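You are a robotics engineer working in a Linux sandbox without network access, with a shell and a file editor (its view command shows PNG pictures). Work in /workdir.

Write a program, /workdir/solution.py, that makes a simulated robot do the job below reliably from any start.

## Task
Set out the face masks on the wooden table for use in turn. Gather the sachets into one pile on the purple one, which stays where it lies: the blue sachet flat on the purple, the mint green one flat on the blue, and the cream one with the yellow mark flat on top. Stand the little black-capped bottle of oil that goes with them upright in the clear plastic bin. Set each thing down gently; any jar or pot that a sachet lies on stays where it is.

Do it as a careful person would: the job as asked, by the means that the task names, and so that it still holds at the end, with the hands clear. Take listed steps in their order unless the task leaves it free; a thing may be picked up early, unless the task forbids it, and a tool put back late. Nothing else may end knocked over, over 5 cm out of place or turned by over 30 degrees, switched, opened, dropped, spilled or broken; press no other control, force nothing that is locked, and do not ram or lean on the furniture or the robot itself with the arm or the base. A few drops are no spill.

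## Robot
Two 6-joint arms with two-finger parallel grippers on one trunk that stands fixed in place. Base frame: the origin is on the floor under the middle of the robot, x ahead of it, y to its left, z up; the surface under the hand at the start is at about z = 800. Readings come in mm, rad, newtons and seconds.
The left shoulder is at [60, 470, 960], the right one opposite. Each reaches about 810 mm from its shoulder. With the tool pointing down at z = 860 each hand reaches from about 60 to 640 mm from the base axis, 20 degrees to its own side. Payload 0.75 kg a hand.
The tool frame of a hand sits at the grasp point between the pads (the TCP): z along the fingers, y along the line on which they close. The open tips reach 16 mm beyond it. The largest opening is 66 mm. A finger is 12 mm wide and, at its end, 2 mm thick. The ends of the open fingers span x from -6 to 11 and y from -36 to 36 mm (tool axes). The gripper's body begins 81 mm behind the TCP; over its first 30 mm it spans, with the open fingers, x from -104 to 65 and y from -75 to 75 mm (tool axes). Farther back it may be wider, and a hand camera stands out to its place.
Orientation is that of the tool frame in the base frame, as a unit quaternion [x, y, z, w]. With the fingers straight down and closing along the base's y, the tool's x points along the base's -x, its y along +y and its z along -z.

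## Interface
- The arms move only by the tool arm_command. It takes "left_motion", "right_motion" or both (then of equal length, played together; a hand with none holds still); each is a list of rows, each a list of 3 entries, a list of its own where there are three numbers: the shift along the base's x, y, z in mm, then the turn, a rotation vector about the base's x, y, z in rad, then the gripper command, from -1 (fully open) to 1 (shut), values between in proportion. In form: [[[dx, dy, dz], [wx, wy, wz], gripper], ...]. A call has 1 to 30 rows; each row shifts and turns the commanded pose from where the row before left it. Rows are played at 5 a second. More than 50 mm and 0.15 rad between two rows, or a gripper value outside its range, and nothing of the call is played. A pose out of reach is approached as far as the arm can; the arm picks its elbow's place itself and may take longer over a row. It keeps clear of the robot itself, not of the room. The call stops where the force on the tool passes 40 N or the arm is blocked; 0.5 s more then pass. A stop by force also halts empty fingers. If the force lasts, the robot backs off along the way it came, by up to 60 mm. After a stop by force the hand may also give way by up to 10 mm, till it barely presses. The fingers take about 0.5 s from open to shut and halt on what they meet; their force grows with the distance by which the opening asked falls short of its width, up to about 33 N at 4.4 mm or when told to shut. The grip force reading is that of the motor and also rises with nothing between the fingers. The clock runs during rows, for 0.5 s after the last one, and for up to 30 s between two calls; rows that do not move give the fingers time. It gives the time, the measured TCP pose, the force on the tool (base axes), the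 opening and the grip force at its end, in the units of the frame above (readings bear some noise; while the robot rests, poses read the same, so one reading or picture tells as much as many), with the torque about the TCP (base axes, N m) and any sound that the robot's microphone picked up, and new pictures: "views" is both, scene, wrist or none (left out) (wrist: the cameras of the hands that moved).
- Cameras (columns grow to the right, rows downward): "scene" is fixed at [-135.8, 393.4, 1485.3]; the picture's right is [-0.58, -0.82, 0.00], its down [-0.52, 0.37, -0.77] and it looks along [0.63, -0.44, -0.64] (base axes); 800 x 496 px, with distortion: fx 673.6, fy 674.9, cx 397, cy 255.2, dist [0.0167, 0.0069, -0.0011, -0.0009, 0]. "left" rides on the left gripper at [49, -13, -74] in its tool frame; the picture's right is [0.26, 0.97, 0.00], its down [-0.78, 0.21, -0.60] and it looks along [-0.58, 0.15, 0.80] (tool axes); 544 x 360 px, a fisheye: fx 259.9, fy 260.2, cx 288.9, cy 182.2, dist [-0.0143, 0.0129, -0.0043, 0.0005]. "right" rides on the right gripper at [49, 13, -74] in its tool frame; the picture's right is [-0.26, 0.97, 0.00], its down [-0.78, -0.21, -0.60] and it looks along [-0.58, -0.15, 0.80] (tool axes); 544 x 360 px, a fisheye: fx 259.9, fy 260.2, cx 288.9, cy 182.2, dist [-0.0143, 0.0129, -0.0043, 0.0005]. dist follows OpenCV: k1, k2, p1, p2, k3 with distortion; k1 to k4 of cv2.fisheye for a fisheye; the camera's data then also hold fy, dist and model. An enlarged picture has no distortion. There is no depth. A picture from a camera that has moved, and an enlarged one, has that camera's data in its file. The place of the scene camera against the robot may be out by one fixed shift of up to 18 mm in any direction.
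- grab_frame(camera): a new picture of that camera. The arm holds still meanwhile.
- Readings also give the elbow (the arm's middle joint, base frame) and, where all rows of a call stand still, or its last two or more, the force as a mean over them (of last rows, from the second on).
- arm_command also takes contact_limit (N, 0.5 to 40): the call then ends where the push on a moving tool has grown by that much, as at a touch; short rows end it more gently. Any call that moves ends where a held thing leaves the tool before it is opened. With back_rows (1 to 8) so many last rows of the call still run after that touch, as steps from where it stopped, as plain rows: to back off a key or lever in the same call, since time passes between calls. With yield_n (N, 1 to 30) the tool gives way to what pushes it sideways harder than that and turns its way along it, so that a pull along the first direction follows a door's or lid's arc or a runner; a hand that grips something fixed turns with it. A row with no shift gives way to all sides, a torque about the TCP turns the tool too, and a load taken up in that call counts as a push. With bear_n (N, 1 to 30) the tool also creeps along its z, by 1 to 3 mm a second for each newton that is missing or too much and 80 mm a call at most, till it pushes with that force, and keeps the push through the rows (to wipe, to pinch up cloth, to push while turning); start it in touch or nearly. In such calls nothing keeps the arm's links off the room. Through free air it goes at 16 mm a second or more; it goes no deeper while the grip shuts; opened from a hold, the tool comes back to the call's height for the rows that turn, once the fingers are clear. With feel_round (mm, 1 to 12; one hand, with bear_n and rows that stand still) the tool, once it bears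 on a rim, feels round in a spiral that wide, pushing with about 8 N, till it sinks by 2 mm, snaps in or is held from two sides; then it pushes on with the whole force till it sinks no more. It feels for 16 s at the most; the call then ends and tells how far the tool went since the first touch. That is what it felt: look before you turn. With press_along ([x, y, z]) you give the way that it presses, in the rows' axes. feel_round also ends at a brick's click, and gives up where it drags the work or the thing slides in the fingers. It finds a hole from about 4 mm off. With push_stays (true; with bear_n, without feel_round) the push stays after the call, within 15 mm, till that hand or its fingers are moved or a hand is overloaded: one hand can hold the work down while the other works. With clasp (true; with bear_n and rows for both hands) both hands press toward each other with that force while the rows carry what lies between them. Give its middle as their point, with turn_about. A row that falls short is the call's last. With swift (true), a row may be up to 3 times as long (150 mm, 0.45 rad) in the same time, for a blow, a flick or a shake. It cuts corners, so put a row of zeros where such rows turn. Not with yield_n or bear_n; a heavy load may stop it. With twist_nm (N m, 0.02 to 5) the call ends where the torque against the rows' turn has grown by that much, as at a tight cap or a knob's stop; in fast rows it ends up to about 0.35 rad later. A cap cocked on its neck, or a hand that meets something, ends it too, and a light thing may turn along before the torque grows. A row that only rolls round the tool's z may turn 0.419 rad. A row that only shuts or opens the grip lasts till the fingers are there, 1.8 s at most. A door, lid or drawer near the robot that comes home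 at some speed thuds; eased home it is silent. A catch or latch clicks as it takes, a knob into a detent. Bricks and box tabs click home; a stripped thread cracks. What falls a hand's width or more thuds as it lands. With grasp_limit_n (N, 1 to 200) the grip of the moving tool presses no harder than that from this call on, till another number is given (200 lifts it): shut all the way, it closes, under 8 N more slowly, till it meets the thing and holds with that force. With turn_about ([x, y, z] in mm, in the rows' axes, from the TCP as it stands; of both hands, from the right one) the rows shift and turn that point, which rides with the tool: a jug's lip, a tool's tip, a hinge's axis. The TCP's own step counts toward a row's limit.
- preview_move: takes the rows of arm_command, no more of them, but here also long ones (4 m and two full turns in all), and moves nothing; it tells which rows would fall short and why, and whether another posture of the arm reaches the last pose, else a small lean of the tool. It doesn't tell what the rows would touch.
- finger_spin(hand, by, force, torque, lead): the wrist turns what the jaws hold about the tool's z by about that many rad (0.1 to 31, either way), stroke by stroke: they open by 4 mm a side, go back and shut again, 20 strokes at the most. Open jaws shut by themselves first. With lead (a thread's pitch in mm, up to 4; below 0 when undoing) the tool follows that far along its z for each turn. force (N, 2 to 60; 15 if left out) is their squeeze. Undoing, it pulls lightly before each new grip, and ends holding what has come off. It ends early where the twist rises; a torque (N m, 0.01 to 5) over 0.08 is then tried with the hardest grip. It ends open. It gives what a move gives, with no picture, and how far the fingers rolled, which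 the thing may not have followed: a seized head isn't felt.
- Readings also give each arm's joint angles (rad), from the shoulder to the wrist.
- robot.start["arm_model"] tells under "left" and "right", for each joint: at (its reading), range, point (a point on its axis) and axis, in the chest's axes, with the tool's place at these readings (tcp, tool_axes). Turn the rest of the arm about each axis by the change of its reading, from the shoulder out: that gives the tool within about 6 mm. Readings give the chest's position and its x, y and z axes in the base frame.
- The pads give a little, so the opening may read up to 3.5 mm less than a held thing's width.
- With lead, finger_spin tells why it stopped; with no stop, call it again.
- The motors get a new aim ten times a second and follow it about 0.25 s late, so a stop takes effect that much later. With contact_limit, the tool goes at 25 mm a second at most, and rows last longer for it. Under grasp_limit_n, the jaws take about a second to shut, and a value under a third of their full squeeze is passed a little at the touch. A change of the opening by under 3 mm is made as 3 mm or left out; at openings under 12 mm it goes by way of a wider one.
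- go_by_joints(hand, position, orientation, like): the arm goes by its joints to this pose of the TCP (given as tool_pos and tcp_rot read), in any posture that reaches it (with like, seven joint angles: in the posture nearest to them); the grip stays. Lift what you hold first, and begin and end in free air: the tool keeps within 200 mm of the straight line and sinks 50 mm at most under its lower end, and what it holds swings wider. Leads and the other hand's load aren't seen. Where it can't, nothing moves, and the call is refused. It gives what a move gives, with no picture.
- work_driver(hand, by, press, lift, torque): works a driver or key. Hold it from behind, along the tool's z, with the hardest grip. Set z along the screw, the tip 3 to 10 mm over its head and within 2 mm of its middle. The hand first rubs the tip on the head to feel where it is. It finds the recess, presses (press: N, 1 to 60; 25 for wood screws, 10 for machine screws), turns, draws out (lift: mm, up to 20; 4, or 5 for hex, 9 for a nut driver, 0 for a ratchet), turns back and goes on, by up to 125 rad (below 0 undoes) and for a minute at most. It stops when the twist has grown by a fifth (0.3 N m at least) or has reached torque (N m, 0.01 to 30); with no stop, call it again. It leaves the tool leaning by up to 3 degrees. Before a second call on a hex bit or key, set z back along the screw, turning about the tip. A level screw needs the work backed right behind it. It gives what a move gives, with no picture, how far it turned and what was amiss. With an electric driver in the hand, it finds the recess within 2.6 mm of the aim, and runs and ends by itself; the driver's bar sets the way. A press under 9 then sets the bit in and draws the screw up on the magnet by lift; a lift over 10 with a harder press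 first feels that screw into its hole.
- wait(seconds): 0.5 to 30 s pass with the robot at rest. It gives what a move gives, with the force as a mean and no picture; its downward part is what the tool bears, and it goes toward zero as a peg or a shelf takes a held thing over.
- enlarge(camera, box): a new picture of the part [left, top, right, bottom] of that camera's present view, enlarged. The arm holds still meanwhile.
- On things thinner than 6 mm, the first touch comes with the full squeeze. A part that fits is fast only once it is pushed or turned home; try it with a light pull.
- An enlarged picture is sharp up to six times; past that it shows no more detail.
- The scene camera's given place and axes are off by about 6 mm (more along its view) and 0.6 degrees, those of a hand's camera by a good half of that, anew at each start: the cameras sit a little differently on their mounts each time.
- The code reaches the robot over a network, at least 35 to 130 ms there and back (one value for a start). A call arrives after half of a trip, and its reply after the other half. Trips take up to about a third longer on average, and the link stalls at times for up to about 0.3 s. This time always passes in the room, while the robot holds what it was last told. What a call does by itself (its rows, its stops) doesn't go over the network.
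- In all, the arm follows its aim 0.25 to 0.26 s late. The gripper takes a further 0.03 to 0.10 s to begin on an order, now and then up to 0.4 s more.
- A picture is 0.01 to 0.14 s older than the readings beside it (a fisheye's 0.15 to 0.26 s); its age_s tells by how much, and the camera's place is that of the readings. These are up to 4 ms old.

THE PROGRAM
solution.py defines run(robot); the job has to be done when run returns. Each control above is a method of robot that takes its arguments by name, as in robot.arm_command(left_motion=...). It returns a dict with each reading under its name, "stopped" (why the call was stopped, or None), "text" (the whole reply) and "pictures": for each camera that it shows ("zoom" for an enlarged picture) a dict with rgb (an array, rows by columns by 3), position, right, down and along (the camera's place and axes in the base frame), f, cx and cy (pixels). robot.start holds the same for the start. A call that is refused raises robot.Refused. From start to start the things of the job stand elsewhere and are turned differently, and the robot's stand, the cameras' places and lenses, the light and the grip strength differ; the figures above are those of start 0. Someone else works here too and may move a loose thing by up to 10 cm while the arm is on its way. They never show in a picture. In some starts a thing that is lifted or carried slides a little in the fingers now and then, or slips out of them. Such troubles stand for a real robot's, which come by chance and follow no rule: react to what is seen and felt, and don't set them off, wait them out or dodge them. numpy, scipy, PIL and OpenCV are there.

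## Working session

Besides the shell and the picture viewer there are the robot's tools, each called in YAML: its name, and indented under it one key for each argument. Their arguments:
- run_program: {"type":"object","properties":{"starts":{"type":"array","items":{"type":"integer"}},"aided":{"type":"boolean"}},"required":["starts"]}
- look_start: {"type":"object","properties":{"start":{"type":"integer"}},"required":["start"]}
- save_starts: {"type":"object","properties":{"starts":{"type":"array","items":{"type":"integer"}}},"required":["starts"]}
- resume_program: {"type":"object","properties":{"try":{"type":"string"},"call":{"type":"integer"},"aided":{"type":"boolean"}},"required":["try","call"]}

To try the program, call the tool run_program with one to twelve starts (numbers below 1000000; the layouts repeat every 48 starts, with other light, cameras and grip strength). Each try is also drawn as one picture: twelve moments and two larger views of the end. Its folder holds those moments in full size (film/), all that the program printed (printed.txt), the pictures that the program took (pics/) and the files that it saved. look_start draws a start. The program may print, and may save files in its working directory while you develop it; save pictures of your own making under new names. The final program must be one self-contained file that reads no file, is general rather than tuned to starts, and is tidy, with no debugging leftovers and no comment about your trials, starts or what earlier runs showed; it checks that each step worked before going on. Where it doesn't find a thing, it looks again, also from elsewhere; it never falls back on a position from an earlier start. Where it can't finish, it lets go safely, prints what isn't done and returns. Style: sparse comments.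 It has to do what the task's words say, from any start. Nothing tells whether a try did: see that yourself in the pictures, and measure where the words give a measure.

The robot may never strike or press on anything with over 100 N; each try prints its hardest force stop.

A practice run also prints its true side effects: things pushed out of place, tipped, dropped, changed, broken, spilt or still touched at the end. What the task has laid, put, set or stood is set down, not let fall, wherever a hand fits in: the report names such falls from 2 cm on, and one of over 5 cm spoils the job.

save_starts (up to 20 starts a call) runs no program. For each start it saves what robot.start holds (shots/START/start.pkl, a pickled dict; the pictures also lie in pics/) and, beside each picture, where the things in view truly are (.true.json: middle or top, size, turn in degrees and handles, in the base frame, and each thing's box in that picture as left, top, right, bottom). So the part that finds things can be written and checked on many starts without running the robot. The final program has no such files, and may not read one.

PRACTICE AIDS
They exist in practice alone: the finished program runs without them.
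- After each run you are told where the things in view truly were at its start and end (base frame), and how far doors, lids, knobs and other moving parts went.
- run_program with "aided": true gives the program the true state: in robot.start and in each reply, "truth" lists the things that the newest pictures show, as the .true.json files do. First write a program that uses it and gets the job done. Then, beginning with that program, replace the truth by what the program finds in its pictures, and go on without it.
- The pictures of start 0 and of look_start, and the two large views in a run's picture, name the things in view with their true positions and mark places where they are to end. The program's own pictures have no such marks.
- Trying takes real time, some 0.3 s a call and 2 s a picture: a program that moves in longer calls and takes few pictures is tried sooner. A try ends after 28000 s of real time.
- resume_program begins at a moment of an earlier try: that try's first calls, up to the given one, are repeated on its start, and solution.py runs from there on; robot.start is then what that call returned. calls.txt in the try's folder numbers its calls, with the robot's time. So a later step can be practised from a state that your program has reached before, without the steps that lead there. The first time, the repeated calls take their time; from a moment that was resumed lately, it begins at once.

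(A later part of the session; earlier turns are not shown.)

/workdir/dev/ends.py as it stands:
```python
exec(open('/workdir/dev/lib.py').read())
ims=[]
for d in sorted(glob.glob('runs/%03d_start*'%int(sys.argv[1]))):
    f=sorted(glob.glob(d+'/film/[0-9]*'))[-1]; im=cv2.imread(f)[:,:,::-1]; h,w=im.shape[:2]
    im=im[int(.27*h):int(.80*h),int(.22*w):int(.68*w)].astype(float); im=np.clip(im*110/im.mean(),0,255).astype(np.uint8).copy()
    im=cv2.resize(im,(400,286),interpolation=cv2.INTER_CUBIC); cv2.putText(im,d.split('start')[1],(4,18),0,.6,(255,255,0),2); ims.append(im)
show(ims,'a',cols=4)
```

run_program:
  starts: [448,449,450,451,452,454,455,456,457,458,459,460]

```text
start 448: the program ran to its end; ended at 327 s after 180 calls; force stops 0; side effects: none; picture: runs/064_start448/film.png
truly, at the start (base frame, mm): oil dropper bottle middle [400.0, 70.0, 840.0], turned -90.0 degrees; clear organiser bin top [505.0, -180.0, 803.0], turned -177.0 degrees; face mask sachet middle [370.0, -70.0, 897.0], turned -90.0 degrees; face mask sachet middle [561.0, 46.0, 802.0], turned 44.0 degrees; face mask sachet middle [580.0, 280.0, 855.0], turned -90.0 degrees; face mask sachet middle [380.0, 210.0, 855.0], turned -90.0 degrees; clay mask jar middle [380.0, 210.0, 825.0], turned -90.0 degrees; cotton bud pot middle [370.0, -70.0, 847.0], turned -90.0 degrees; lid middle [400.0, 70.0, 874.0], turned -90.0 degrees; clear organiser bin middle [505.0, -180.0, 837.0], turned -177.0 degrees
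truly, at the end (base frame, mm): oil dropper bottle middle [509.0, -156.0, 843.0], turned -56.0 degrees; clear organiser bin top [505.0, -180.0, 803.0], turned -177.0 degrees; face mask sachet middle [570.0, 35.0, 806.0]; face mask sachet middle [561.0, 46.0, 802.0], turned 44.0 degrees; face mask sachet middle [571.0, 38.0, 811.0]; face mask sachet middle [565.0, 36.0, 814.0]; lid middle [380.0, 209.0, 848.0], turned -90.0 degrees; clay mask jar middle [380.0, 209.0, 825.0], turned -90.0 degrees
Done: the sachets are piled and the bottle stands in the bin.

start 449: the program ran to its end; ended at 334 s after 181 calls; force stops 0; side effects: none; picture: runs/064_start449/film.png
truly, at the start (base frame, mm): oil dropper bottle middle [350.0, -28.0, 840.0], turned -90.0 degrees; clear organiser bin top [480.0, -218.0, 803.0], turned 0.0 degrees; face mask sachet middle [320.0, -168.0, 897.0], turned -90.0 degrees; face mask sachet middle [536.0, 50.0, 802.0], turned 170.0 degrees; face mask sachet middle [530.0, 182.0, 855.0], turned -90.0 degrees; face mask sachet middle [330.0, 112.0, 855.0], turned -90.0 degrees; lid middle [350.0, -28.0, 874.0], turned -90.0 degrees; cotton bud pot middle [320.0, -168.0, 847.0], turned -90.0 degrees; clay mask jar middle [330.0, 112.0, 825.0], turned -90.0 degrees; clear organiser bin middle [480.0, -218.0, 837.0], turned 0.0 degrees; face cream jar middle [530.0, 182.0, 825.0], turned -90.0 degrees
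truly, at the end (base frame, mm): oil dropper bottle middle [484.0, -219.0, 843.0], turned -130.0 degrees; clear organiser bin top [479.0, -223.0, 803.0], turned 0.0 degrees; face mask sachet middle [530.0, 39.0, 807.0]; face mask sachet middle [536.0, 50.0, 802.0], turned 170.0 degrees; face mask sachet middle [531.0, 43.0, 811.0]; face mask sachet middle [532.0, 49.0, 815.0]; lid middle [484.0, -219.0, 877.0], turned -130.0 degrees
Done: the sachets are piled and the bottle stands in the bin.

start 450: the program ran to its end; ended at 327 s after 185 calls; force stops 0; side effects: none; picture: runs/064_start450/film.png
truly, at the start (base frame, mm): oil dropper bottle middle [400.0, 103.0, 840.0], turned -90.0 degrees; clear organiser bin top [527.0, -132.0, 803.0], turned -164.0 degrees; face mask sachet middle [370.0, -37.0, 897.0], turned -90.0 degrees; face mask sachet middle [607.0, 97.0, 802.0], turned -87.0 degrees; face mask sachet middle [580.0, 313.0, 855.0], turned -90.0 degrees; face mask sachet middle [380.0, 243.0, 855.0], turned -90.0 degrees; cotton bud pot middle [370.0, -37.0, 847.0], turned -90.0 degrees; lid middle [400.0, 103.0, 874.0], turned -90.0 degrees; clear organiser bin middle [527.0, -132.0, 837.0], turned -164.0 degrees; clay mask jar middle [380.0, 243.0, 825.0], turned -90.0 degrees; face cream jar middle [580.0, 313.0, 825.0], turned -90.0 degrees
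truly, at the end (base frame, mm): oil dropper bottle middle [527.0, -133.0, 843.0], turned -128.0 degrees; clear organiser bin top [527.0, -132.0, 803.0], turned -164.0 degrees; face mask sachet middle [610.0, 91.0, 807.0]; face mask sachet middle [607.0, 97.0, 802.0], turned -87.0 degrees; face mask sachet middle [612.0, 98.0, 811.0]; face mask sachet middle [610.0, 103.0, 815.0]; lid middle [380.0, 243.0, 848.0], turned -90.0 degrees; clay mask jar middle [380.0, 243.0, 825.0], turned -90.0 degrees; lid middle [580.0, 312.0, 848.0], turned -90.0 degrees
Done: the sachets are piled and the bottle stands in the bin.

start 451: the program ran to its end; ended at 360 s after 198 calls; force stops 0; side effects: none; picture: runs/064_start451/film.png
truly, at the start (base frame, mm): oil dropper bottle middle [308.0, -60.0, 840.0], turned -90.0 degrees; clear organiser bin top [433.0, -241.0, 803.0], turned -5.0 degrees; face mask sachet middle [278.0, -200.0, 897.0], turned -90.0 degrees; face mask sachet middle [565.0, -23.0, 802.0], turned -54.0 degrees; face mask sachet middle [488.0, 150.0, 855.0], turned -90.0 degrees; face mask sachet middle [288.0, 80.0, 855.0], turned -90.0 degrees; clay mask jar middle [288.0, 80.0, 825.0], turned -90.0 degrees; lid middle [308.0, -60.0, 874.0], turned -90.0 degrees; face cream jar middle [488.0, 150.0, 825.0], turned -90.0 degrees; cotton bud pot middle [278.0, -200.0, 847.0], turned -90.0 degrees; clear organiser bin middle [433.0, -241.0, 837.0], turned -5.0 degrees
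truly, at the end (base frame, mm): oil dropper bottle middle [435.0, -237.0, 843.0], turned -132.0 degrees; clear organiser bin top [433.0, -241.0, 803.0], turned -5.0 degrees; face mask sachet middle [596.0, -26.0, 806.0]; face mask sachet middle [565.0, -23.0, 802.0], turned -54.0 degrees; face mask sachet middle [567.0, -18.0, 810.0]; face mask sachet middle [567.0, -21.0, 814.0]; lid middle [435.0, -237.0, 877.0], turned -132.0 degrees; cotton bud pot middle [278.0, -200.0, 847.0], turned -90.0 degrees; clear organiser bin middle [433.0, -241.0, 837.0], turned -5.0 degrees
Setback: the cream sachet is not where it was
Done: the sachets are piled and the bottle stands in the bin.

start 452: the program ran to its end; ended at 340 s after 190 calls; force stops 0; side effects: none; picture: runs/064_start452/film.png
truly, at the start (base frame, mm): oil dropper bottle middle [344.0, -10.0, 840.0], turned -90.0 degrees; clear organiser bin top [506.0, -200.0, 803.0], turned 69.0 degrees; face mask sachet middle [314.0, -150.0, 897.0], turned -90.0 degrees; face mask sachet middle [546.0, 29.0, 802.0], turned -33.0 degrees; face mask sachet middle [524.0, 200.0, 855.0], turned -90.0 degrees; face mask sachet middle [324.0, 130.0, 855.0], turned -90.0 degrees; lid middle [324.0, 130.0, 848.0], turned -90.0 degrees; cotton bud pot middle [314.0, -150.0, 847.0], turned -90.0 degrees; lid middle [344.0, -10.0, 874.0], turned -90.0 degrees; clay mask jar middle [324.0, 130.0, 825.0], turned -90.0 degrees; lid middle [524.0, 200.0, 848.0], turned -90.0 degrees; clear organiser bin middle [506.0, -200.0, 837.0], turned 69.0 degrees; face cream jar middle [524.0, 200.0, 825.0], turned -90.0 degrees
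truly, at the end (base frame, mm): oil dropper bottle middle [511.0, -199.0, 843.0], turned -101.0 degrees; clear organiser bin top [510.0, -205.0, 803.0], turned 69.0 degrees; face mask sachet middle [558.0, 8.0, 807.0]; face mask sachet middle [546.0, 29.0, 802.0], turned -33.0 degrees; face mask sachet middle [551.0, 22.0, 811.0]; face mask sachet middle [545.0, 31.0, 815.0]
Setback: the blue sachet is still on its stand
Done: the sachets are piled and the bottle stands in the bin.

start 454: the program ran to its end; ended at 308 s after 177 calls; force stops 0; side effects: none; picture: runs/064_start454/film.png
truly, at the start (base frame, mm): oil dropper bottle middle [336.0, -10.0, 840.0], turned -90.0 degrees; clear organiser bin top [517.0, -173.0, 803.0], turned 11.0 degrees; face mask sachet middle [306.0, -150.0, 897.0], turned -90.0 degrees; face mask sachet middle [575.0, 52.0, 802.0], turned -58.0 degrees; face mask sachet middle [516.0, 200.0, 855.0], turned -90.0 degrees; face mask sachet middle [316.0, 130.0, 855.0], turned -90.0 degrees; cotton bud pot middle [306.0, -150.0, 847.0], turned -90.0 degrees; lid middle [336.0, -10.0, 874.0], turned -90.0 degrees; clay mask jar middle [316.0, 130.0, 825.0], turned -90.0 degrees; clear organiser bin middle [517.0, -173.0, 837.0], turned 11.0 degrees; face cream jar middle [516.0, 200.0, 825.0], turned -90.0 degrees
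truly, at the end (base frame, mm): oil dropper bottle middle [517.0, -172.0, 843.0], turned -116.0 degrees; clear organiser bin top [517.0, -173.0, 803.0], turned 11.0 degrees; face mask sachet middle [574.0, 47.0, 807.0]; face mask sachet middle [575.0, 52.0, 802.0], turned -58.0 degrees; face mask sachet middle [564.0, 56.0, 811.0]; face mask sachet middle [576.0, 51.0, 815.0]
truly, parts that move: dial turns from 0 (shut) to 355 (open) degrees: 0 at the start, 0 to 0 on the way, 0 at the end
Done: the sachets are piled and the bottle stands in the bin.

start 455: the program ran to its end; ended at 311 s after 174 calls; force stops 0; side effects: none; picture: runs/064_start455/film.png
truly, at the start (base frame, mm): oil dropper bottle middle [348.0, -10.0, 840.0], turned -90.0 degrees; clear organiser bin top [519.0, -202.0, 803.0], turned 160.0 degrees; face mask sachet middle [318.0, -150.0, 897.0], turned -90.0 degrees; face mask sachet middle [577.0, 31.0, 802.0], turned -48.0 degrees; face mask sachet middle [528.0, 200.0, 855.0], turned -90.0 degrees; face mask sachet middle [328.0, 130.0, 855.0], turned -90.0 degrees; cotton bud pot middle [318.0, -150.0, 847.0], turned -90.0 degrees; lid middle [348.0, -10.0, 874.0], turned -90.0 degrees; clay mask jar middle [328.0, 130.0, 825.0], turned -90.0 degrees; clear organiser bin middle [519.0, -202.0, 837.0], turned 160.0 degrees; face cream jar middle [528.0, 200.0, 825.0], turned -90.0 degrees
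truly, at the end (base frame, mm): oil dropper bottle middle [520.0, -201.0, 843.0], turned -138.0 degrees; clear organiser bin top [519.0, -202.0, 803.0], turned 160.0 degrees; face mask sachet middle [580.0, 19.0, 807.0]; face mask sachet middle [577.0, 31.0, 802.0], turned -48.0 degrees; face mask sachet middle [575.0, 33.0, 811.0]; face mask sachet middle [574.0, 39.0, 815.0]
Done: the sachets are piled and the bottle stands in the bin.

start 456: the program ran to its end; ended at 308 s after 179 calls; force stops 0; side effects: none; picture: runs/064_start456/film.png
truly, at the start (base frame, mm): oil dropper bottle middle [350.0, 19.0, 840.0], turned -90.0 degrees; face mask sachet middle [320.0, -121.0, 897.0], turned -90.0 degrees; face mask sachet middle [551.0, 80.0, 802.0], turned 62.0 degrees; face mask sachet middle [530.0, 229.0, 855.0], turned -90.0 degrees; face mask sachet middle [330.0, 159.0, 855.0], turned -90.0 degrees; cotton bud pot middle [320.0, -121.0, 847.0], turned -90.0 degrees; lid middle [350.0, 19.0, 874.0], turned -90.0 degrees; clay mask jar middle [330.0, 159.0, 825.0], turned -90.0 degrees; clear organiser bin middle [468.0, -307.0, 837.0], turned -83.0 degrees
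truly, at the end (base frame, mm): oil dropper bottle middle [470.0, -304.0, 843.0], turned -67.0 degrees; clear organiser bin top [468.0, -307.0, 803.0], turned -83.0 degrees; face mask sachet middle [539.0, 68.0, 807.0]; face mask sachet middle [551.0, 80.0, 802.0], turned 62.0 degrees; face mask sachet middle [545.0, 78.0, 811.0]; face mask sachet middle [547.0, 88.0, 815.0]; lid middle [470.0, -304.0, 877.0], turned -67.0 degrees; clear organiser bin middle [468.0, -307.0, 837.0], turned -83.0 degrees
Done: the sachets are piled and the bottle stands in the bin.

start 457: the program ran to its end; ended at 301 s after 173 calls; force stops 0; side effects: none; picture: runs/064_start457/film.png
truly, at the start (base frame, mm): oil dropper bottle middle [400.0, 31.0, 840.0], turned -90.0 degrees; clear organiser bin top [521.0, -185.0, 803.0], turned 5.0 degrees; face mask sachet middle [370.0, -109.0, 897.0], turned -90.0 degrees; face mask sachet middle [576.0, 20.0, 802.0], turned 179.0 degrees; face mask sachet middle [580.0, 241.0, 855.0], turned -90.0 degrees; face mask sachet middle [380.0, 171.0, 855.0], turned -90.0 degrees; cotton bud pot middle [370.0, -109.0, 847.0], turned -90.0 degrees; lid middle [400.0, 31.0, 874.0], turned -90.0 degrees; clay mask jar middle [380.0, 171.0, 825.0], turned -90.0 degrees; clear organiser bin middle [521.0, -185.0, 837.0], turned 5.0 degrees; face cream jar middle [580.0, 241.0, 825.0], turned -90.0 degrees
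truly, at the end (base frame, mm): oil dropper bottle middle [523.0, -184.0, 843.0], turned -129.0 degrees; clear organiser bin top [521.0, -185.0, 803.0], turned 5.0 degrees; face mask sachet middle [572.0, 18.0, 807.0]; face mask sachet middle [576.0, 20.0, 802.0], turned 179.0 degrees; face mask sachet middle [573.0, 24.0, 811.0]; face mask sachet middle [570.0, 27.0, 815.0]
Done: the sachets are piled and the bottle stands in the bin.

start 458: the program ran to its end; ended at 370 s after 213 calls; force stops 0; side effects: none; picture: runs/064_start458/film.png
truly, at the start (base frame, mm): oil dropper bottle middle [400.0, 149.0, 840.0], turned -90.0 degrees; clear organiser bin top [530.0, -41.0, 803.0], turned 0.0 degrees; face mask sachet middle [370.0, 9.0, 897.0], turned -90.0 degrees; face mask sachet middle [593.0, 180.0, 802.0], turned -56.0 degrees; face mask sachet middle [580.0, 359.0, 855.0], turned -90.0 degrees; face mask sachet middle [380.0, 289.0, 855.0], turned -90.0 degrees; cotton bud pot middle [370.0, 9.0, 847.0], turned -90.0 degrees; lid middle [400.0, 149.0, 874.0], turned -90.0 degrees; clear organiser bin middle [530.0, -41.0, 837.0], turned 0.0 degrees; clay mask jar middle [380.0, 289.0, 825.0], turned -90.0 degrees
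truly, at the end (base frame, mm): oil dropper bottle middle [534.0, -42.0, 843.0], turned -93.0 degrees; clear organiser bin top [530.0, -41.0, 803.0], turned 0.0 degrees; face mask sachet middle [603.0, 176.0, 807.0]; face mask sachet middle [593.0, 180.0, 802.0], turned -56.0 degrees; face mask sachet middle [598.0, 177.0, 811.0]; face mask sachet middle [597.0, 178.0, 815.0]; lid middle [380.0, 289.0, 848.0], turned -90.0 degrees; clay mask jar middle [380.0, 289.0, 825.0], turned -90.0 degrees; lid middle [580.0, 356.0, 848.0], turned -90.0 degrees; face cream jar middle [580.0, 356.0, 825.0], turned -90.0 degrees
Done: the sachets are piled and the bottle stands in the bin.

start 459: the program ran to its end; ended at 322 s after 180 calls; force stops 0; side effects: none; picture: runs/064_start459/film.png
truly, at the start (base frame, mm): oil dropper bottle middle [400.0, 53.0, 840.0], turned -90.0 degrees; clear organiser bin top [522.0, -181.0, 803.0], turned -162.0 degrees; face mask sachet middle [370.0, -87.0, 897.0], turned -90.0 degrees; face mask sachet middle [661.0, 93.0, 802.0], turned -156.0 degrees; face mask sachet middle [580.0, 263.0, 855.0], turned -90.0 degrees; face mask sachet middle [380.0, 193.0, 855.0], turned -90.0 degrees; cotton bud pot middle [370.0, -87.0, 847.0], turned -90.0 degrees; lid middle [400.0, 53.0, 874.0], turned -90.0 degrees; clay mask jar middle [380.0, 193.0, 825.0], turned -90.0 degrees; clear organiser bin middle [522.0, -181.0, 837.0], turned -162.0 degrees; face cream jar middle [580.0, 263.0, 825.0], turned -90.0 degrees
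truly, at the end (base frame, mm): oil dropper bottle middle [522.0, -179.0, 843.0], turned -114.0 degrees; clear organiser bin top [522.0, -181.0, 803.0], turned -162.0 degrees; face mask sachet middle [672.0, 92.0, 807.0]; face mask sachet middle [661.0, 93.0, 802.0], turned -156.0 degrees; face mask sachet middle [670.0, 90.0, 811.0]; face mask sachet middle [669.0, 89.0, 815.0]; lid middle [380.0, 193.0, 848.0], turned -90.0 degrees; dial middle [-50.0, -720.0, 868.0], turned to 0.0 degrees (shut 0.0, open 355.0)
truly, parts that move: dial turns from 0 (shut) to 355 (open) degrees: 0 at the start, 0 to 0 on the way, 0 at the end
Done: the sachets are piled and the bottle stands in the bin.

start 460: the program ran to its end; ended at 320 s after 187 calls; force stops 0; side effects: none; picture: runs/064_start460/film.png
truly, at the start (base frame, mm): oil dropper bottle middle [350.0, -106.0, 840.0], turned -90.0 degrees; clear organiser bin top [478.0, -309.0, 803.0], turned 166.0 degrees; face mask sachet middle [320.0, -246.0, 897.0], turned -90.0 degrees; face mask sachet middle [628.0, -98.0, 802.0], turned 74.0 degrees; face mask sachet middle [530.0, 104.0, 855.0], turned -90.0 degrees; face mask sachet middle [330.0, 34.0, 855.0], turned -90.0 degrees; clay mask jar middle [330.0, 34.0, 825.0], turned -90.0 degrees; lid middle [350.0, -106.0, 874.0], turned -90.0 degrees; cotton bud pot middle [320.0, -246.0, 847.0], turned -90.0 degrees; clear organiser bin middle [478.0, -309.0, 837.0], turned 166.0 degrees; face cream jar middle [530.0, 104.0, 825.0], turned -90.0 degrees
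truly, at the end (base frame, mm): oil dropper bottle middle [483.0, -308.0, 843.0], turned -134.0 degrees; clear organiser bin top [478.0, -309.0, 803.0], turned 166.0 degrees; face mask sachet middle [648.0, -106.0, 806.0]; face mask sachet middle [628.0, -98.0, 802.0], turned 74.0 degrees; face mask sachet middle [631.0, -103.0, 811.0]; face mask sachet middle [635.0, -90.0, 815.0]; lid middle [483.0, -308.0, 877.0], turned -134.0 degrees; cotton bud pot middle [320.0, -243.0, 847.0], turned -90.0 degrees; clear organiser bin middle [478.0, -309.0, 837.0], turned 166.0 degrees
Done: the sachets are piled and the bottle stands in the bin.
```

```bash
cd /workdir && python dev/ends.py 64 && cat runs/064_start451/printed.txt runs/064_start452/printed.txt && ls runs/064_start451 runs/064_start451/film
```

```text
Setback: the cream sachet is not where it was
Done: the sachets are piled and the bottle stands in the bin.
Setback: the blue sachet is still on its stand
Done: the sachets are piled and the bottle stands in the bin.
runs/064_start451:
calls.txt
film
film.png
pics
printed.txt
solution.py

runs/064_start451/film:
00_0s.png
01_20s.png
02_48s.png
03_75s.png
04_93s.png
05_118s.png
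06_156s.png
07_184s.png
08_217s.png
09_258s.png
10_322s.png
11_360s.png
```

View /workdir/view/a.png

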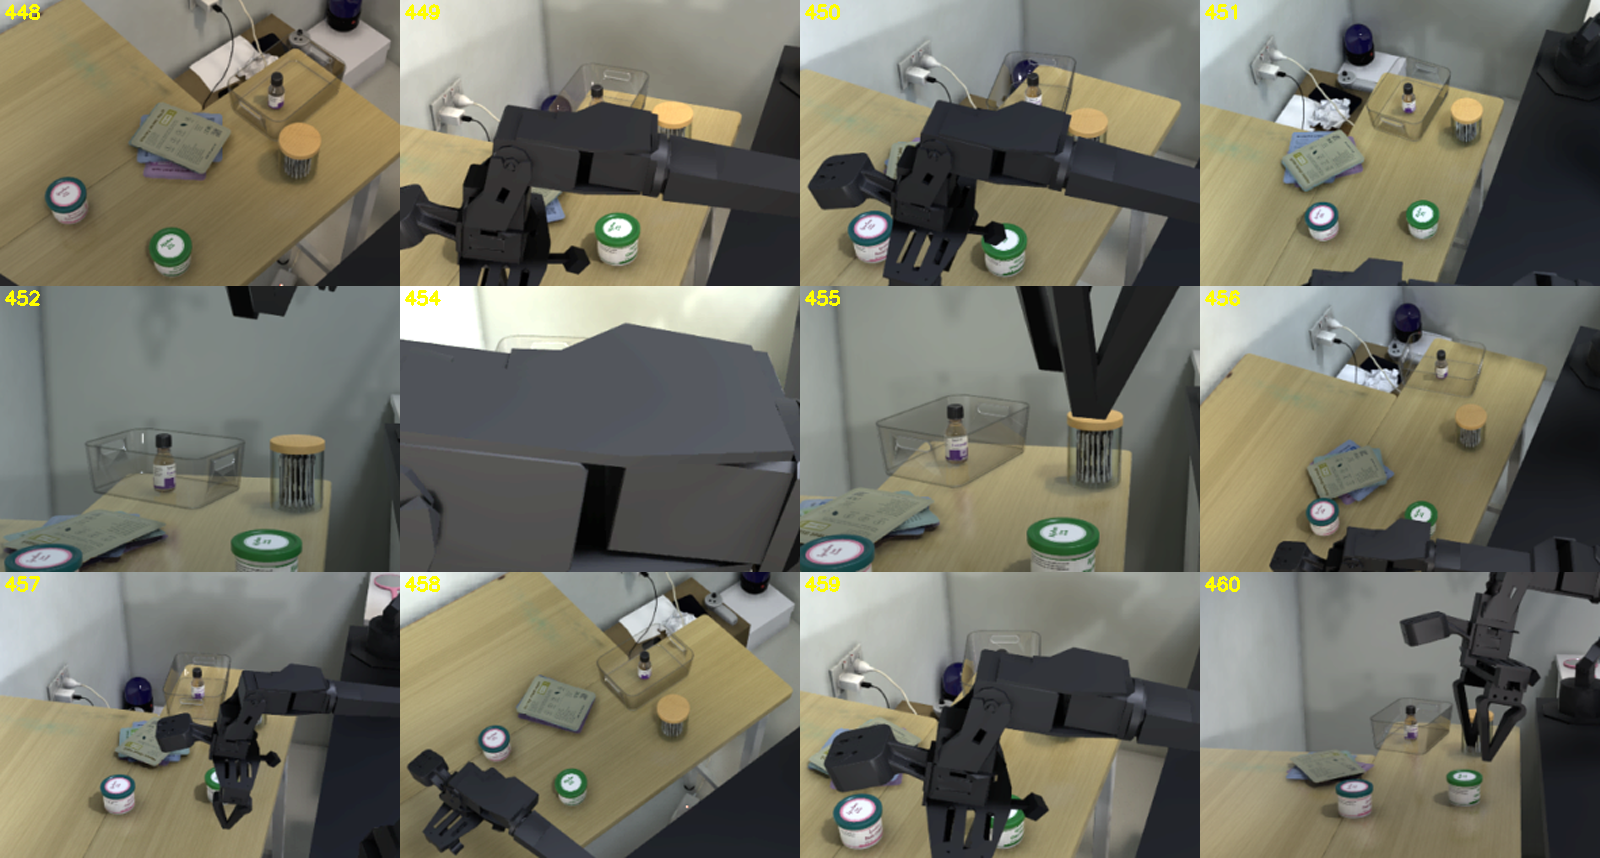

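View /workdir/runs/064_start451/film.png

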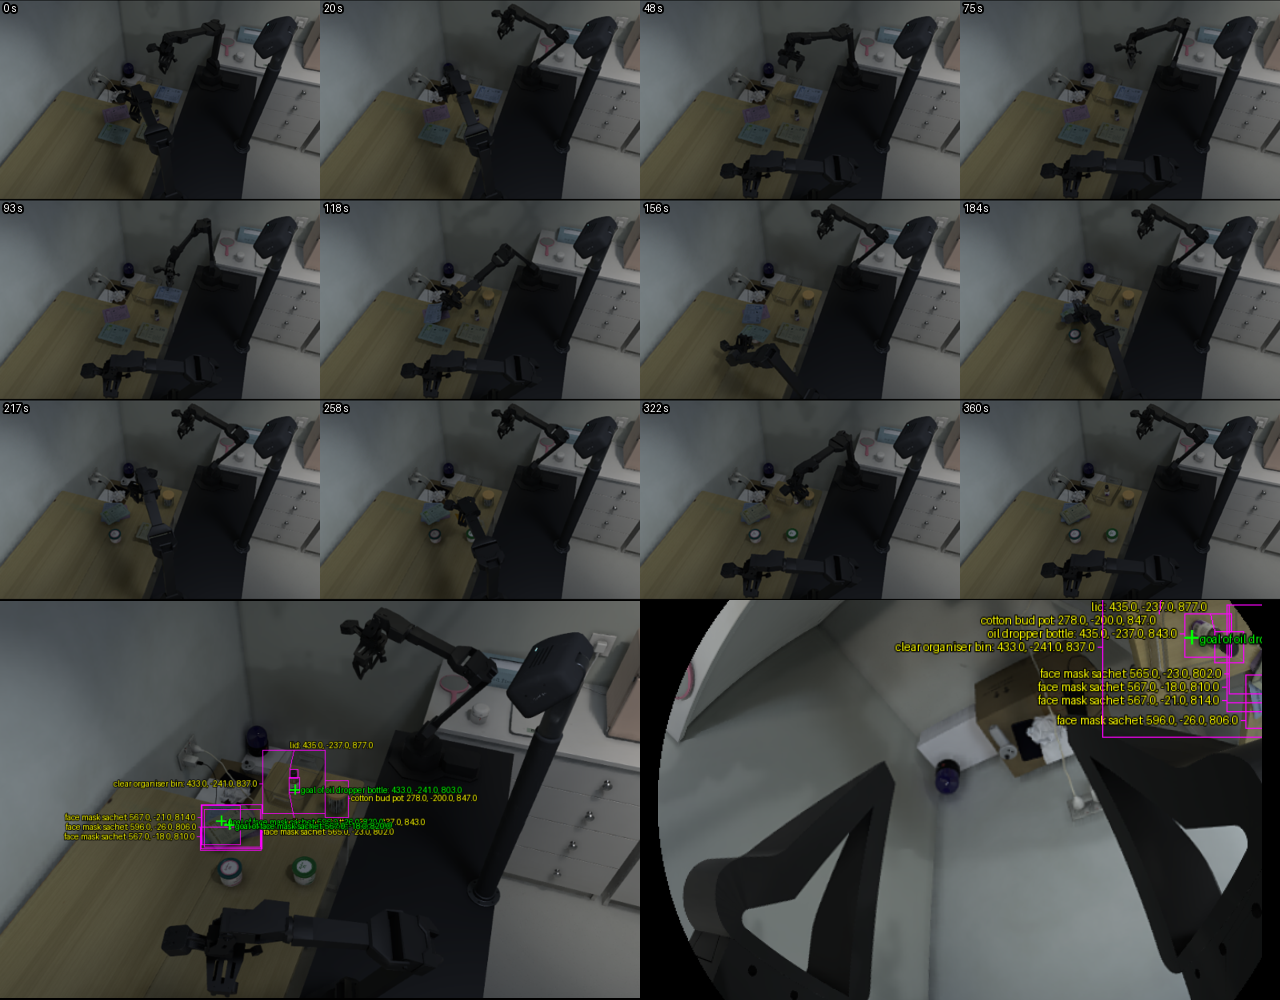

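View /workdir/runs/064_start452/film.png

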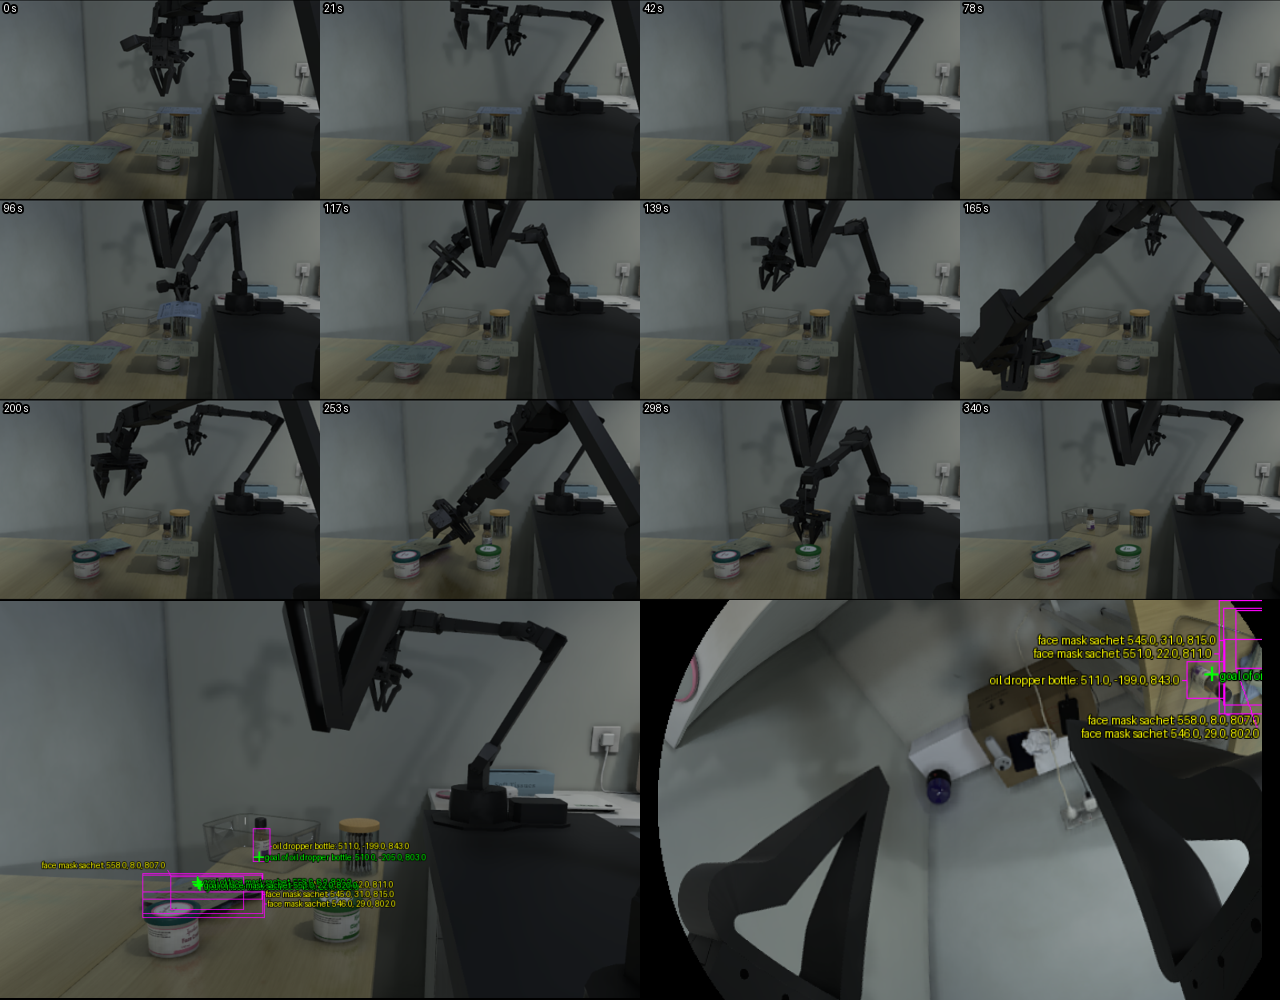

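```bash
cd /workdir && grep -n "is not where it was\|still on its stand" solution.py && cut -c1-170 runs/064_start452/calls.txt | sed -n 1,60p && ls runs/064_start452/pics | grep png | tr '\n' ' '
```

```text
1373:                raise Trouble(f'the {name} sachet is not where it was')
1410:                raise Trouble('the pile is not where it was')
1443:            raise Trouble(f'the {name} sachet is still on its stand')
1457:                raise Trouble('the bottle is not where it was')
1 0.8 s go_by_joints
2 4.4 s arm_command
3 5.3 s go_by_joints
4 8.2 s arm_command
5 9.3 s wait
6 9.4 s grab_frame
7 14.3 s arm_command
8 15.4 s wait
9 15.4 s grab_frame
10 20.6 s arm_command
11 21.7 s wait
12 21.8 s grab_frame
13 28.5 s arm_command
14 31.7 s arm_command
15 32.8 s wait
16 32.8 s grab_frame
17 36.0 s arm_command
18 37.1 s wait
19 37.2 s grab_frame
20 41.6 s arm_command
21 45.0 s arm_command
22 46.1 s wait
23 46.1 s grab_frame
24 53.6 s arm_command
25 57.1 s arm_command
26 58.2 s wait
27 58.3 s grab_frame
28 60.2 s arm_command
29 61.3 s wait
30 61.3 s grab_frame
31 64.8 s arm_command
32 65.9 s wait
33 66.0 s grab_frame
34 78.2 s arm_command
35 79.3 s wait
36 79.3 s grab_frame
37 81.6 s arm_command
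38 82.7 s wait
39 82.8 s grab_frame
40 84.8 s arm_command
41 85.6 s arm_command
42 86.4 s arm_command
43 87.5 s wait
44 87.5 s grab_frame
45 89.1 s arm_command
46 90.6 s arm_command
47 96.2 s arm_command
48 97.3 s wait
49 99.0 s arm_command
50 101.4 s arm_command
51 103.2 s arm_command
52 104.7 s arm_command
53 105.8 s wait
54 110.8 s arm_command
55 111.8 s wait
56 111.9 s grab_frame
57 116.4 s arm_command
58 117.4 s wait
59 117.5 s grab_frame
60 119.7 s arm_command
000_left.png 000_right.png 000_scene.png 007_left.png 011_left.png 015_left.png 020_right.png 024_right.png 029_left.png 034_right.png 038_right.png 042_right.png 046_right.png 049_right.png 055_right.png 071_right.png 075_right.png 078_right.png 089_right.png 094_left.png 098_left.png 101_left.png 115_left.png 118_left.png 121_left.png 130_left.png 133_left.png 137_left.png 140_left.png 153_left.png 157_left.png 160_left.png 170_left.png 175_right.png 178_right.png 181_right.png 185_right.png 188_right.png 191_right.png 200_right.png 223_right.png 
```

```bash
cd /workdir && sed -n 1290,1589p solution.py
```

```text
            else:
                self.view([*next(spots, OVERVIEW[0]), TABLE + 30], 400, seek=[name])
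        raise Trouble(f'the {name} sachet is not to be seen')

    def check_sachet(self, name):
        if name in self.world.known:
            self.view(self.world[name][:3], 300, watch=name)
        return self.find_sachet(name)

    def spot_bottle(self, guess, least):
        """Tells whether the newest picture has the bottle about at a place, and notes where."""
        search = search_lying if lying(guess) else search_standing
        score, place = search(self.recent(1), self.world, around(guess, 16))
        if score > least:
            self.world.put_beside('bottle', place)
        else:
            self.world.known.discard('bottle')
        return score > least

    def guess_bottle(self, count, allowed):
        finds = [search(self.recent(count), self.world, allowed) for search in (search_standing, search_lying)]
        return max(finds, key=lambda find: find[0])

    def find_bottle(self):
        """Looks at the bottle's place, then round about; it takes several views to tell standing from fallen."""
        guess, untried = self.world['bottle'], self.world.table > 0
        near = [guess[:2]] * 2 + [guess[:2] + 60 * level(2.1 * step)[:2] for step in range(3)]
        for attempt, spot in enumerate([*near, *OVERVIEW, *WIDER[:4]]):
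            if 'bottle' not in self.world.known:
                self.view([*spot, TABLE + 50], 400, attempt)
                score, guess = self.guess_bottle(1, untried)
                if score < .5:
                    continue
                untried &= ~around(guess, 30)
                for step in range(3):
                    self.view([*(guess[:3] + 60 * level(2.1 * step))[:2], TABLE + 50], 380, step)
                score, guess = self.guess_bottle(3, around(guess, 120))
                if score < .4:
                    continue
            self.view([*guess[:2], TABLE + 70], 300, attempt)
            if self.spot_bottle(guess, .58):
                return self.world['bottle']
        raise Trouble('the bottle is not to be seen')

    def find_bin(self):
        """Looks at the bin from three places at a time till it shows twice in the same place."""
        for attempt in range(4):
            for step, offset in enumerate(([0, 0, 0], [45, 45, 0], [0, -60, 0])):
                self.view(self.world['bin'][:3] + offset, 300, 2 * attempt + step)
            last = self.world['bin']
            place = search_bin(self.recent(3), self.world.sachets, around(last, 140))[1]
            self.world.put_beside('bin', place)
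            if norm((place - last)[:2]) < 14 and abs(wrap(place[3] - last[3], np.pi)) < 8 * DEG:
                return
        raise Trouble('the bin is not to be made out')

    def survey(self):
        self.use('left')
        for spot in OVERVIEW:
            self.view([*spot, TABLE + 30], 400, seek=ORDER)
        overview = self.recent(len(OVERVIEW))
        for name in ORDER:
            with suppress(Trouble):
                self.find_sachet(name)
        shots = self.calibrated(overview + [shot for shot in self.shots if shot not in overview])
        self.world.table = tabletop(shots, self.world.sachets)
        self.world.put_beside('bottle', search_standing(shots, self.world)[1])
        self.world.put_beside('bin', search_bin(shots, self.world.sachets, self.world.table > 0)[1])

    # ---- the sachets

    def pile(self):
        """Where the pile takes the next sachet: between the middles of its lowest and its uppermost one."""
        first, last = self.world[self.piled[0]], self.world[self.piled[-1]]
        return np.r_[(first[:2] + last[:2]) / 2, TABLE + SACHET[2] * (2 * len(self.piled) - 1), first[3]]

    def pick(self, name, grasp):
        def way():
            return grasp_way(grasp, self.world[name])

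        arm, hold = self.begin(grasp.hold, way()[0]), grasp.hold
        for step, least in enumerate((.4, .25)):
            if not self.look(arm, name, least):
                raise Trouble(f'the {name} sachet is not where it was')
            arm.go(hold, way()[step:step + 2], exact=step > 0)
        self.look(arm)
        place = self.world[name]
        take, draw = grasp_way(grasp, place), draw_way(grasp, place)
        self.stands.setdefault(name, stand_under(place))
        self.forget(name)
        arm.go(hold, take[2:4], 8, exact=True)
        arm.go(hold, take[3:6], 4)
        if grasp.draw:
            arm.pinch()
            arm.go(hold, draw[:2], 4)
            arm.go(hold, draw[1:5], 4, exact=True)
            arm.go(hold, draw[4:], 4)
        arm.pinch()
        self.load = grasp
        arm.go(hold, opened(take[5:], PINCH))
        self.look(arm)
        if self.shots[-1].tint(name, {name: place}) > .65:
            self.load = None
            raise Trouble(f'the {name} sachet has stayed on its stand')

    def withdraw(self, last):
        """Opens the fingers and draws them out from under the laid sachet."""
        hold, self.load = self.load.hold, None
        arm, away = self.arms[hold.side], release_way(hold, last)
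        arm.go(hold, away[:2], 6)
        arm.go(hold, away[1:3], 5)
        arm.go(hold, away[2:], 15)

    def lay(self, name, lay, least):
        def way():
            return lay_way(grasp, lay, self.pile())[0]

        def look():
            seen, change = self.look(arm, self.piled[-1], least), self.pile() - planned
            if not seen or norm(change[:2]) > 12 or abs(change[3]) > 6 * DEG:
                raise Trouble('the pile is not where it was')

        grasp, planned = self.load, self.pile()
        arm = self.convey(way()[0])
        look()
        arm.go(grasp.hold, way()[:2])
        look()
        down = way()[1:]
        arm.go(grasp.hold, down, 8, exact=True)
        self.world.put(name, self.pile() + [0, 0, 2 * SACHET[2], lay.turn - grasp.angle], [12, 12, 1, .15])
        self.piled.append(name)
        self.withdraw(down[-1])

    def fetch(self, name):
        place, solids = self.world[name], self.solids(name)
        stand = self.stands.get(name, stand_under(place))
        grasp, lay = plan_sachet(place, stand.place, self.pile(), solids, solids + [stand], self.failed)
        self.failed.append(grasp)
        self.pick(name, grasp)
        self.lay(name, lay, .45)

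    def stack(self, name):
        if name not in self.piled:
            self.find_sachet(self.piled[-1])
            if self.load:
                self.lay(name, plan_lay(self.load, self.pile(), self.solids()), 0)
            elif self.find_sachet(name)[2] > RAISED:
                self.fetch(name)
            else:
                self.piled.append(name)
        place = self.check_sachet(name)
        if place[2] > RAISED:
            self.piled.pop()
            raise Trouble(f'the {name} sachet is still on its stand')
        if not lies_within(place, self.world[self.piled[-2]], SACHET):
            raise Trouble(f'the {name} sachet lies off the pile')

    # ---- the bottle

    def bin_floor(self):
        return self.world['bin'] + [0, 0, BIN_FLOOR - BIN[2], 0]

    def take_bottle(self, reach):
        arm, hold = self.begin(reach.hold, bottle_way(reach, self.world['bottle'], True)[0]), reach.hold
        for step in range(2):
            self.look(arm)
            if not self.spot_bottle(self.world['bottle'], .38):
                raise Trouble('the bottle is not where it was')
            arm.go(hold, bottle_way(reach, self.world['bottle'], True)[step:step + 2], 8, exact=True)
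        arm.grip(2 * BOTTLE_RADIUS + 6)
        arm.grip(0)
        arm.pause()
        if not -4.5 < arm.read('width') - 2 * BOTTLE_RADIUS < .5:
            arm.grip(58, 6)
            self.world.known.discard('bottle')
            raise Trouble('the fingers are not well round the bottle')
        self.load = reach
        arm.go(hold, opened(bottle_way(reach, self.world['bottle'])[::-1], 0), 10)

    def put_bottle(self, stop):
        """Sets the bottle down at a stop, or without one in the bin; by touch, as it may have slid in the fingers."""
        goal, offsets = (self.bin_floor(), IN_THE_BIN) if stop is None else (stop, ON_THE_SPOT)
        hold, reach = self.load.hold, plan_put(self.load, goal, offsets, self.solids('bottle'))
        way = opened(bottle_way(reach, goal), 0)
        arm = self.convey(way[0])
        self.look(arm)
        if stop is None and not self.bin_checked:
            self.bin_checked = True
            if norm((search_bin(self.recent(1), self.world.sachets, around(goal, 140))[1] - goal)[:2]) > 16:
                self.find_bin()
                return self.put_bottle(stop)
        arm.go(hold, way[:2], 8)
        if arm.lower(hold, way[2]) > 58 or self.bottle_lost():
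            raise Trouble('the bottle found no footing')
        self.world.put_beside('bottle', np.r_[placed(goal, reach.offset), goal[3]])
        self.load = None
        arm.release()

    def stand_bottle(self):
        self.bin_checked = False
        self.find_bin()
        if self.load:
            self.put_bottle(self.stop)
        for leg in range(5):
            foot, goal, solids = self.find_bottle(), self.bin_floor(), self.solids('bottle')
            if not lying(foot) and lies_within(foot, goal, BIN - BOTTLE_RADIUS):
                return
            ways = [(*plan_bottle(foot, goal, IN_THE_BIN, solids, self.failed), None)]
            if ways[0][0] > 22 + 12 * leg:
                spots = bare_table(self.recent(KEPT_SHOTS), self.world.sachets, 78)
                ways.append(plan_relay(foot, goal, spots, solids, self.failed))
            _, reach, self.stop = min(ways, key=lambda way: way[0])
            if reach is None:
                raise Trouble('there is no way to take the bottle to the bin')
            self.failed.append(reach)
            self.take_bottle(reach)
            self.failed.pop()
            self.put_bottle(self.stop)
        raise Trouble('the bottle has not come to stand in the bin')

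    # ---- setbacks

    def back_off(self):
        if self.bottle_lost():
            self.world.put_beside('bottle', np.r_[self.arms[self.load.hold.side].true_pose()[0][:2], TABLE, 0])
            self.world.known.discard('bottle')
            self.load = None
        for side in self.out:
            arm = self.arms[side]
            tcp, axes = arm.true_pose()
            height = carry_height(self.load) if isinstance(self.load, Grasp) else TABLE + 190
            if tcp[2] < height - 20:
                with suppress(*self.failures):
                    if not self.load:
                        arm.grip(max(arm.opening, 14))
                        arm.shift(-70 * axes[:, 2], 6)
                    arm.shift((height + 15 - arm.true_pose()[0][2]) * UP, 10)

    def lay_aside(self):
        """Lays the held sachet where the pile last lay, or else on the bare table."""
        grasp, solids = self.load, self.solids()
        here = self.arms[grasp.hold.side].point(grasp.hold)
        spots = bare_table(self.recent(KEPT_SHOTS), self.world.sachets, 150)
        spots = spots[np.argsort(norm(spots - here[:3]))[:160:8]]
        for place in [self.pile(), *(np.r_[spot + SACHET[2] * UP, 0] for spot in spots)]:
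            with suppress(Trouble):
                way = lay_way(grasp, plan_lay(grasp, place, solids), place)[0]
                self.convey(way[0]).go(grasp.hold, way, 8)
                return self.withdraw(way[-1])

    def let_go(self):
        """Sets down what is held at a safe place, or else on the spot."""
        load, hold = self.load, self.load.hold
        arm = self.arms[hold.side]
        with suppress(*self.failures):
            if isinstance(load, Grasp):
                self.lay_aside()
            else:
                self.put_bottle(self.world['bottle'])
        if self.load:
            self.load = None
            with suppress(*self.failures):
                here, height = arm.point(hold), sum(spans(load.angle)[1:]) if isinstance(load, Grasp) else 15
                arm.lower(hold, shifted(here, (TABLE + height - here[2]) * UP))
            with suppress(*self.failures):
                arm.release()

    def attempt(self, step, *arguments):
        """Tries a step a few times, and tells whether it was done."""
        self.failed = []
        for _ in range(TRIES):
            try:
                step(*arguments)
                return True
            except self.failures as trouble:
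                print('Setback:', trouble)
                self.back_off()
        if self.load:
            self.let_go()
        return False

    def do(self):
        """Returns what is left undone."""
        undone, ready = [], self.attempt(self.survey)
        for name in ORDER[1:]:
            if undone or not (ready and self.attempt(self.stack, name)):
                undone.append(f'the {name} sachet is not on the pile')
        if not (ready and self.attempt(self.stand_bottle)):
            undone.append('the bottle does not stand in the bin')
        for side in list(self.out):
            self.attempt(self.park, side)
        return undone


def run(robot):
    undone = Job(robot).do()
    if undone:
        print('Not done:', '; '.join(undone))
    else:
        print('Done: the sachets are piled and the bottle stands in the bin.')
```

```bash
cd /workdir && cat dev/lib.py | head -60 && ls dev && ls runs/064_start451/pics | grep png | tr '\n' ' '
```

```text
import glob,json,pickle,time,os,sys
for f in sorted(glob.glob('/workdir/src/[a-y]_*.py')): exec(compile(open(f).read(),f,'exec'))
np.set_printoptions(suppress=True,precision=2,linewidth=170)
def name_truth(T):
    o={}; S=sorted({(tuple(t['centre']),t['yaw']) for t in T if t['name']=='face mask sachet' and 'centre' in t and 'yaw' in t})
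    for c,y in S:
        n='blue' if c[2]>880 else 'purple' if c[2]<820 else 'mint' if 'cream' in o else 'cream'
        o[n]=np.array([c[0],c[1],c[2]+.5,np.radians(y+90)])
    for t in T:
        if 'centre' not in t: continue
        if t['name']=='oil dropper bottle': o['bottle']=np.array([*t['centre'],0.])
        if t['name']=='clear organiser bin': o['bin']=np.array([*t['centre'],np.radians(t['yaw']+90)])
    return o
def truth(s):
    T=[]
    for c in ['scene','left','right']: T+=[t for t in json.load(open(f'/workdir/shots/{s%48}/pics/000_{c}.true.json'))['things'] if 'centre' in t]
    return name_truth(T)
def start(s): return pickle.load(open(f'/workdir/shots/{s}/start.pkl','rb'))
def show(ims,name,cols=2,scale=1,gain=1):
    ims=[np.clip(i.astype(float)*gain,0,255).astype(np.uint8) for i in ims]
    ims=[np.dstack([i]*3) if i.ndim==2 else i for i in ims]
    H=max(i.shape[0] for i in ims); W=max(i.shape[1] for i in ims)
    ims=[cv2.copyMakeBorder(i,0,H-i.shape[0],0,W-i.shape[1],cv2.BORDER_CONSTANT) for i in ims]
    while len(ims)%cols: ims.append(ims[0]*0)
    im=np.vstack([np.hstack(ims[i:i+cols]) for i in range(0,len(ims),cols)])
    if scale!=1: im=cv2.resize(im,None,fx=scale,fy=scale,interpolation=cv2.INTER_AREA)
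    cv2.imwrite(f'/workdir/view/{name}.png',im[:,:,::-1])
def rundir(n,s): return f'/workdir/runs/{int(n):03d}_start{s}'
def load(n,s):
    L=pickle.load(open(rundir(n,s)+'/log.pkl','rb'))
    F=[f for f in sorted(glob.glob(rundir(n,s)+'/pics/*.png'),key=lambda f:int(os.path.basename(f).split('_')[0])) if not os.path.basename(f).startswith('000')]
    for r,f in zip([r for r in L if r.get('pictures')],F): r['file']=f
    return L
def pic(n,s,rec,key=None):
    key=key or list(rec['pictures'])[0]
    c=dict(rec['pictures'][key]); c['rgb']=cv2.imread(rec['file'])[:,:,::-1].copy(); return c
class FakeArm(Arm):
    def __init__(s,side,reading): s.side=side; s.reading=reading; s.wood_hues=[]
def shots_of(n,s):
    L=load(n,s); out=[]; last=None
    for i,r in enumerate(L):
        if 'left_tool_pos' in r: last=r
        if r['call'] in('grab_frame','enlarge'):
            nx=L[i+1] if i+1<len(L) and L[i+1]['call']=='mark' else {}
            out.append((r,last,nx))
    return out
def scatter(series,title='',W=520,H=340,xl=None,yl=None):
    im=np.full((H,W,3),255,np.uint8); A=np.concatenate([np.array(p,float).reshape(-1,2) for p,c in series])
    xl=xl or (A[:,0].min(),A[:,0].max()+1e-9); yl=yl or (A[:,1].min(),A[:,1].max()+1e-9)
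    f=lambda x,y:(int(40+(x-xl[0])/(xl[1]-xl[0])*(W-50)),int(H-20-(y-yl[0])/(yl[1]-yl[0])*(H-40)))
    for t in np.linspace(0,1,6):
        x=xl[0]+t*(xl[1]-xl[0]); y=yl[0]+t*(yl[1]-yl[0])
        cv2.line(im,f(x,yl[0]),f(x,yl[1]),(225,)*3); cv2.line(im,f(xl[0],y),f(xl[1],y),(225,)*3)
        cv2.putText(im,'%.3g'%x,(f(x,0)[0]-14,H-5),0,.38,(0,0,0)); cv2.putText(im,'%.3g'%y,(1,f(0,y)[1]+4),0,.38,(0,0,0))
    for p,c in series:
        for x,y in np.array(p,float).reshape(-1,2): cv2.circle(im,f(x,y),2,c,-1)
    cv2.putText(im,title,(45,14),0,.5,(0,0,0)); return im
def why(hold,way,solids):
    way=refine(way,20,.15); j,span=inverse(hold.side,*poses(hold,way))
    elbow,wrist,axes=links(hold.side,j); tcp=wrist+HAND*axes[...,2]
aid.py
arc.py
arc2.py
arm.py
base.py
bfalse.py
bite.py
bpics.py
bpics2.py
brute.py
brute2.py
bs.npy
bseek.py
bsurvey.py
bsurvey2.py
calls.py
casts.npy
casts.py
deep.py
e1.py
e2.py
e3.py
e4.py
e5.py
e6.py
ed.py
ends.py
fallen.py
fallen2.py
fallen3.py
final_058.py
fits.py
fitstat.py
fitstat2.py
fitstat3.py
fspan.py
gaps.py
giveup.py
gscore.py
hangs.py
heldpics.py
hook.py
justbottle.py
l1.py
l2.py
lagdata.py
layend.py
laystat.py
ld.py
lib.py
limit.py
mk.sh
nobottle.py
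offs.py
only_blue.py
only_bottle.py
pivot.py
plans.py
rel.py
seefilm.py
seepics.py
shift.py
side.py
soft.py
spy.py
spy_arc.py
spy_bite.py
spy_nudge.py
src_015
src_019
src_022
src_030
src_033
src_039
src_047
src_057
stages.py
stages_fast.py
stagestat.py
tb.py
theld.py
tlying.py
top.py
topple.py
tp2.py
tplan.py
tplan_pre.py
track.py
tsurvey.py
vis.py
whyplan.py
whyseek.py
wood.npy
woodstat.py
woodstat2.py
x1.py
x2.py
000_left.png 000_right.png 000_scene.png 007_left.png 011_left.png 015_left.png 020_right.png 024_right.png 028_right.png 032_right.png 036_right.png 040_right.png 044_right.png 047_right.png 051_right.png 068_right.png 072_right.png 075_right.png 084_right.png 089_left.png 093_left.png 096_left.png 110_left.png 114_left.png 117_left.png 127_left.png 131_left.png 134_left.png 138_left.png 141_left.png 145_left.png 148_left.png 164_left.png 167_left.png 170_left.png 178_left.png 183_right.png 186_right.png 189_right.png 192_right.png 196_right.png 200_right.png 209_right.png 232_right.png 
```

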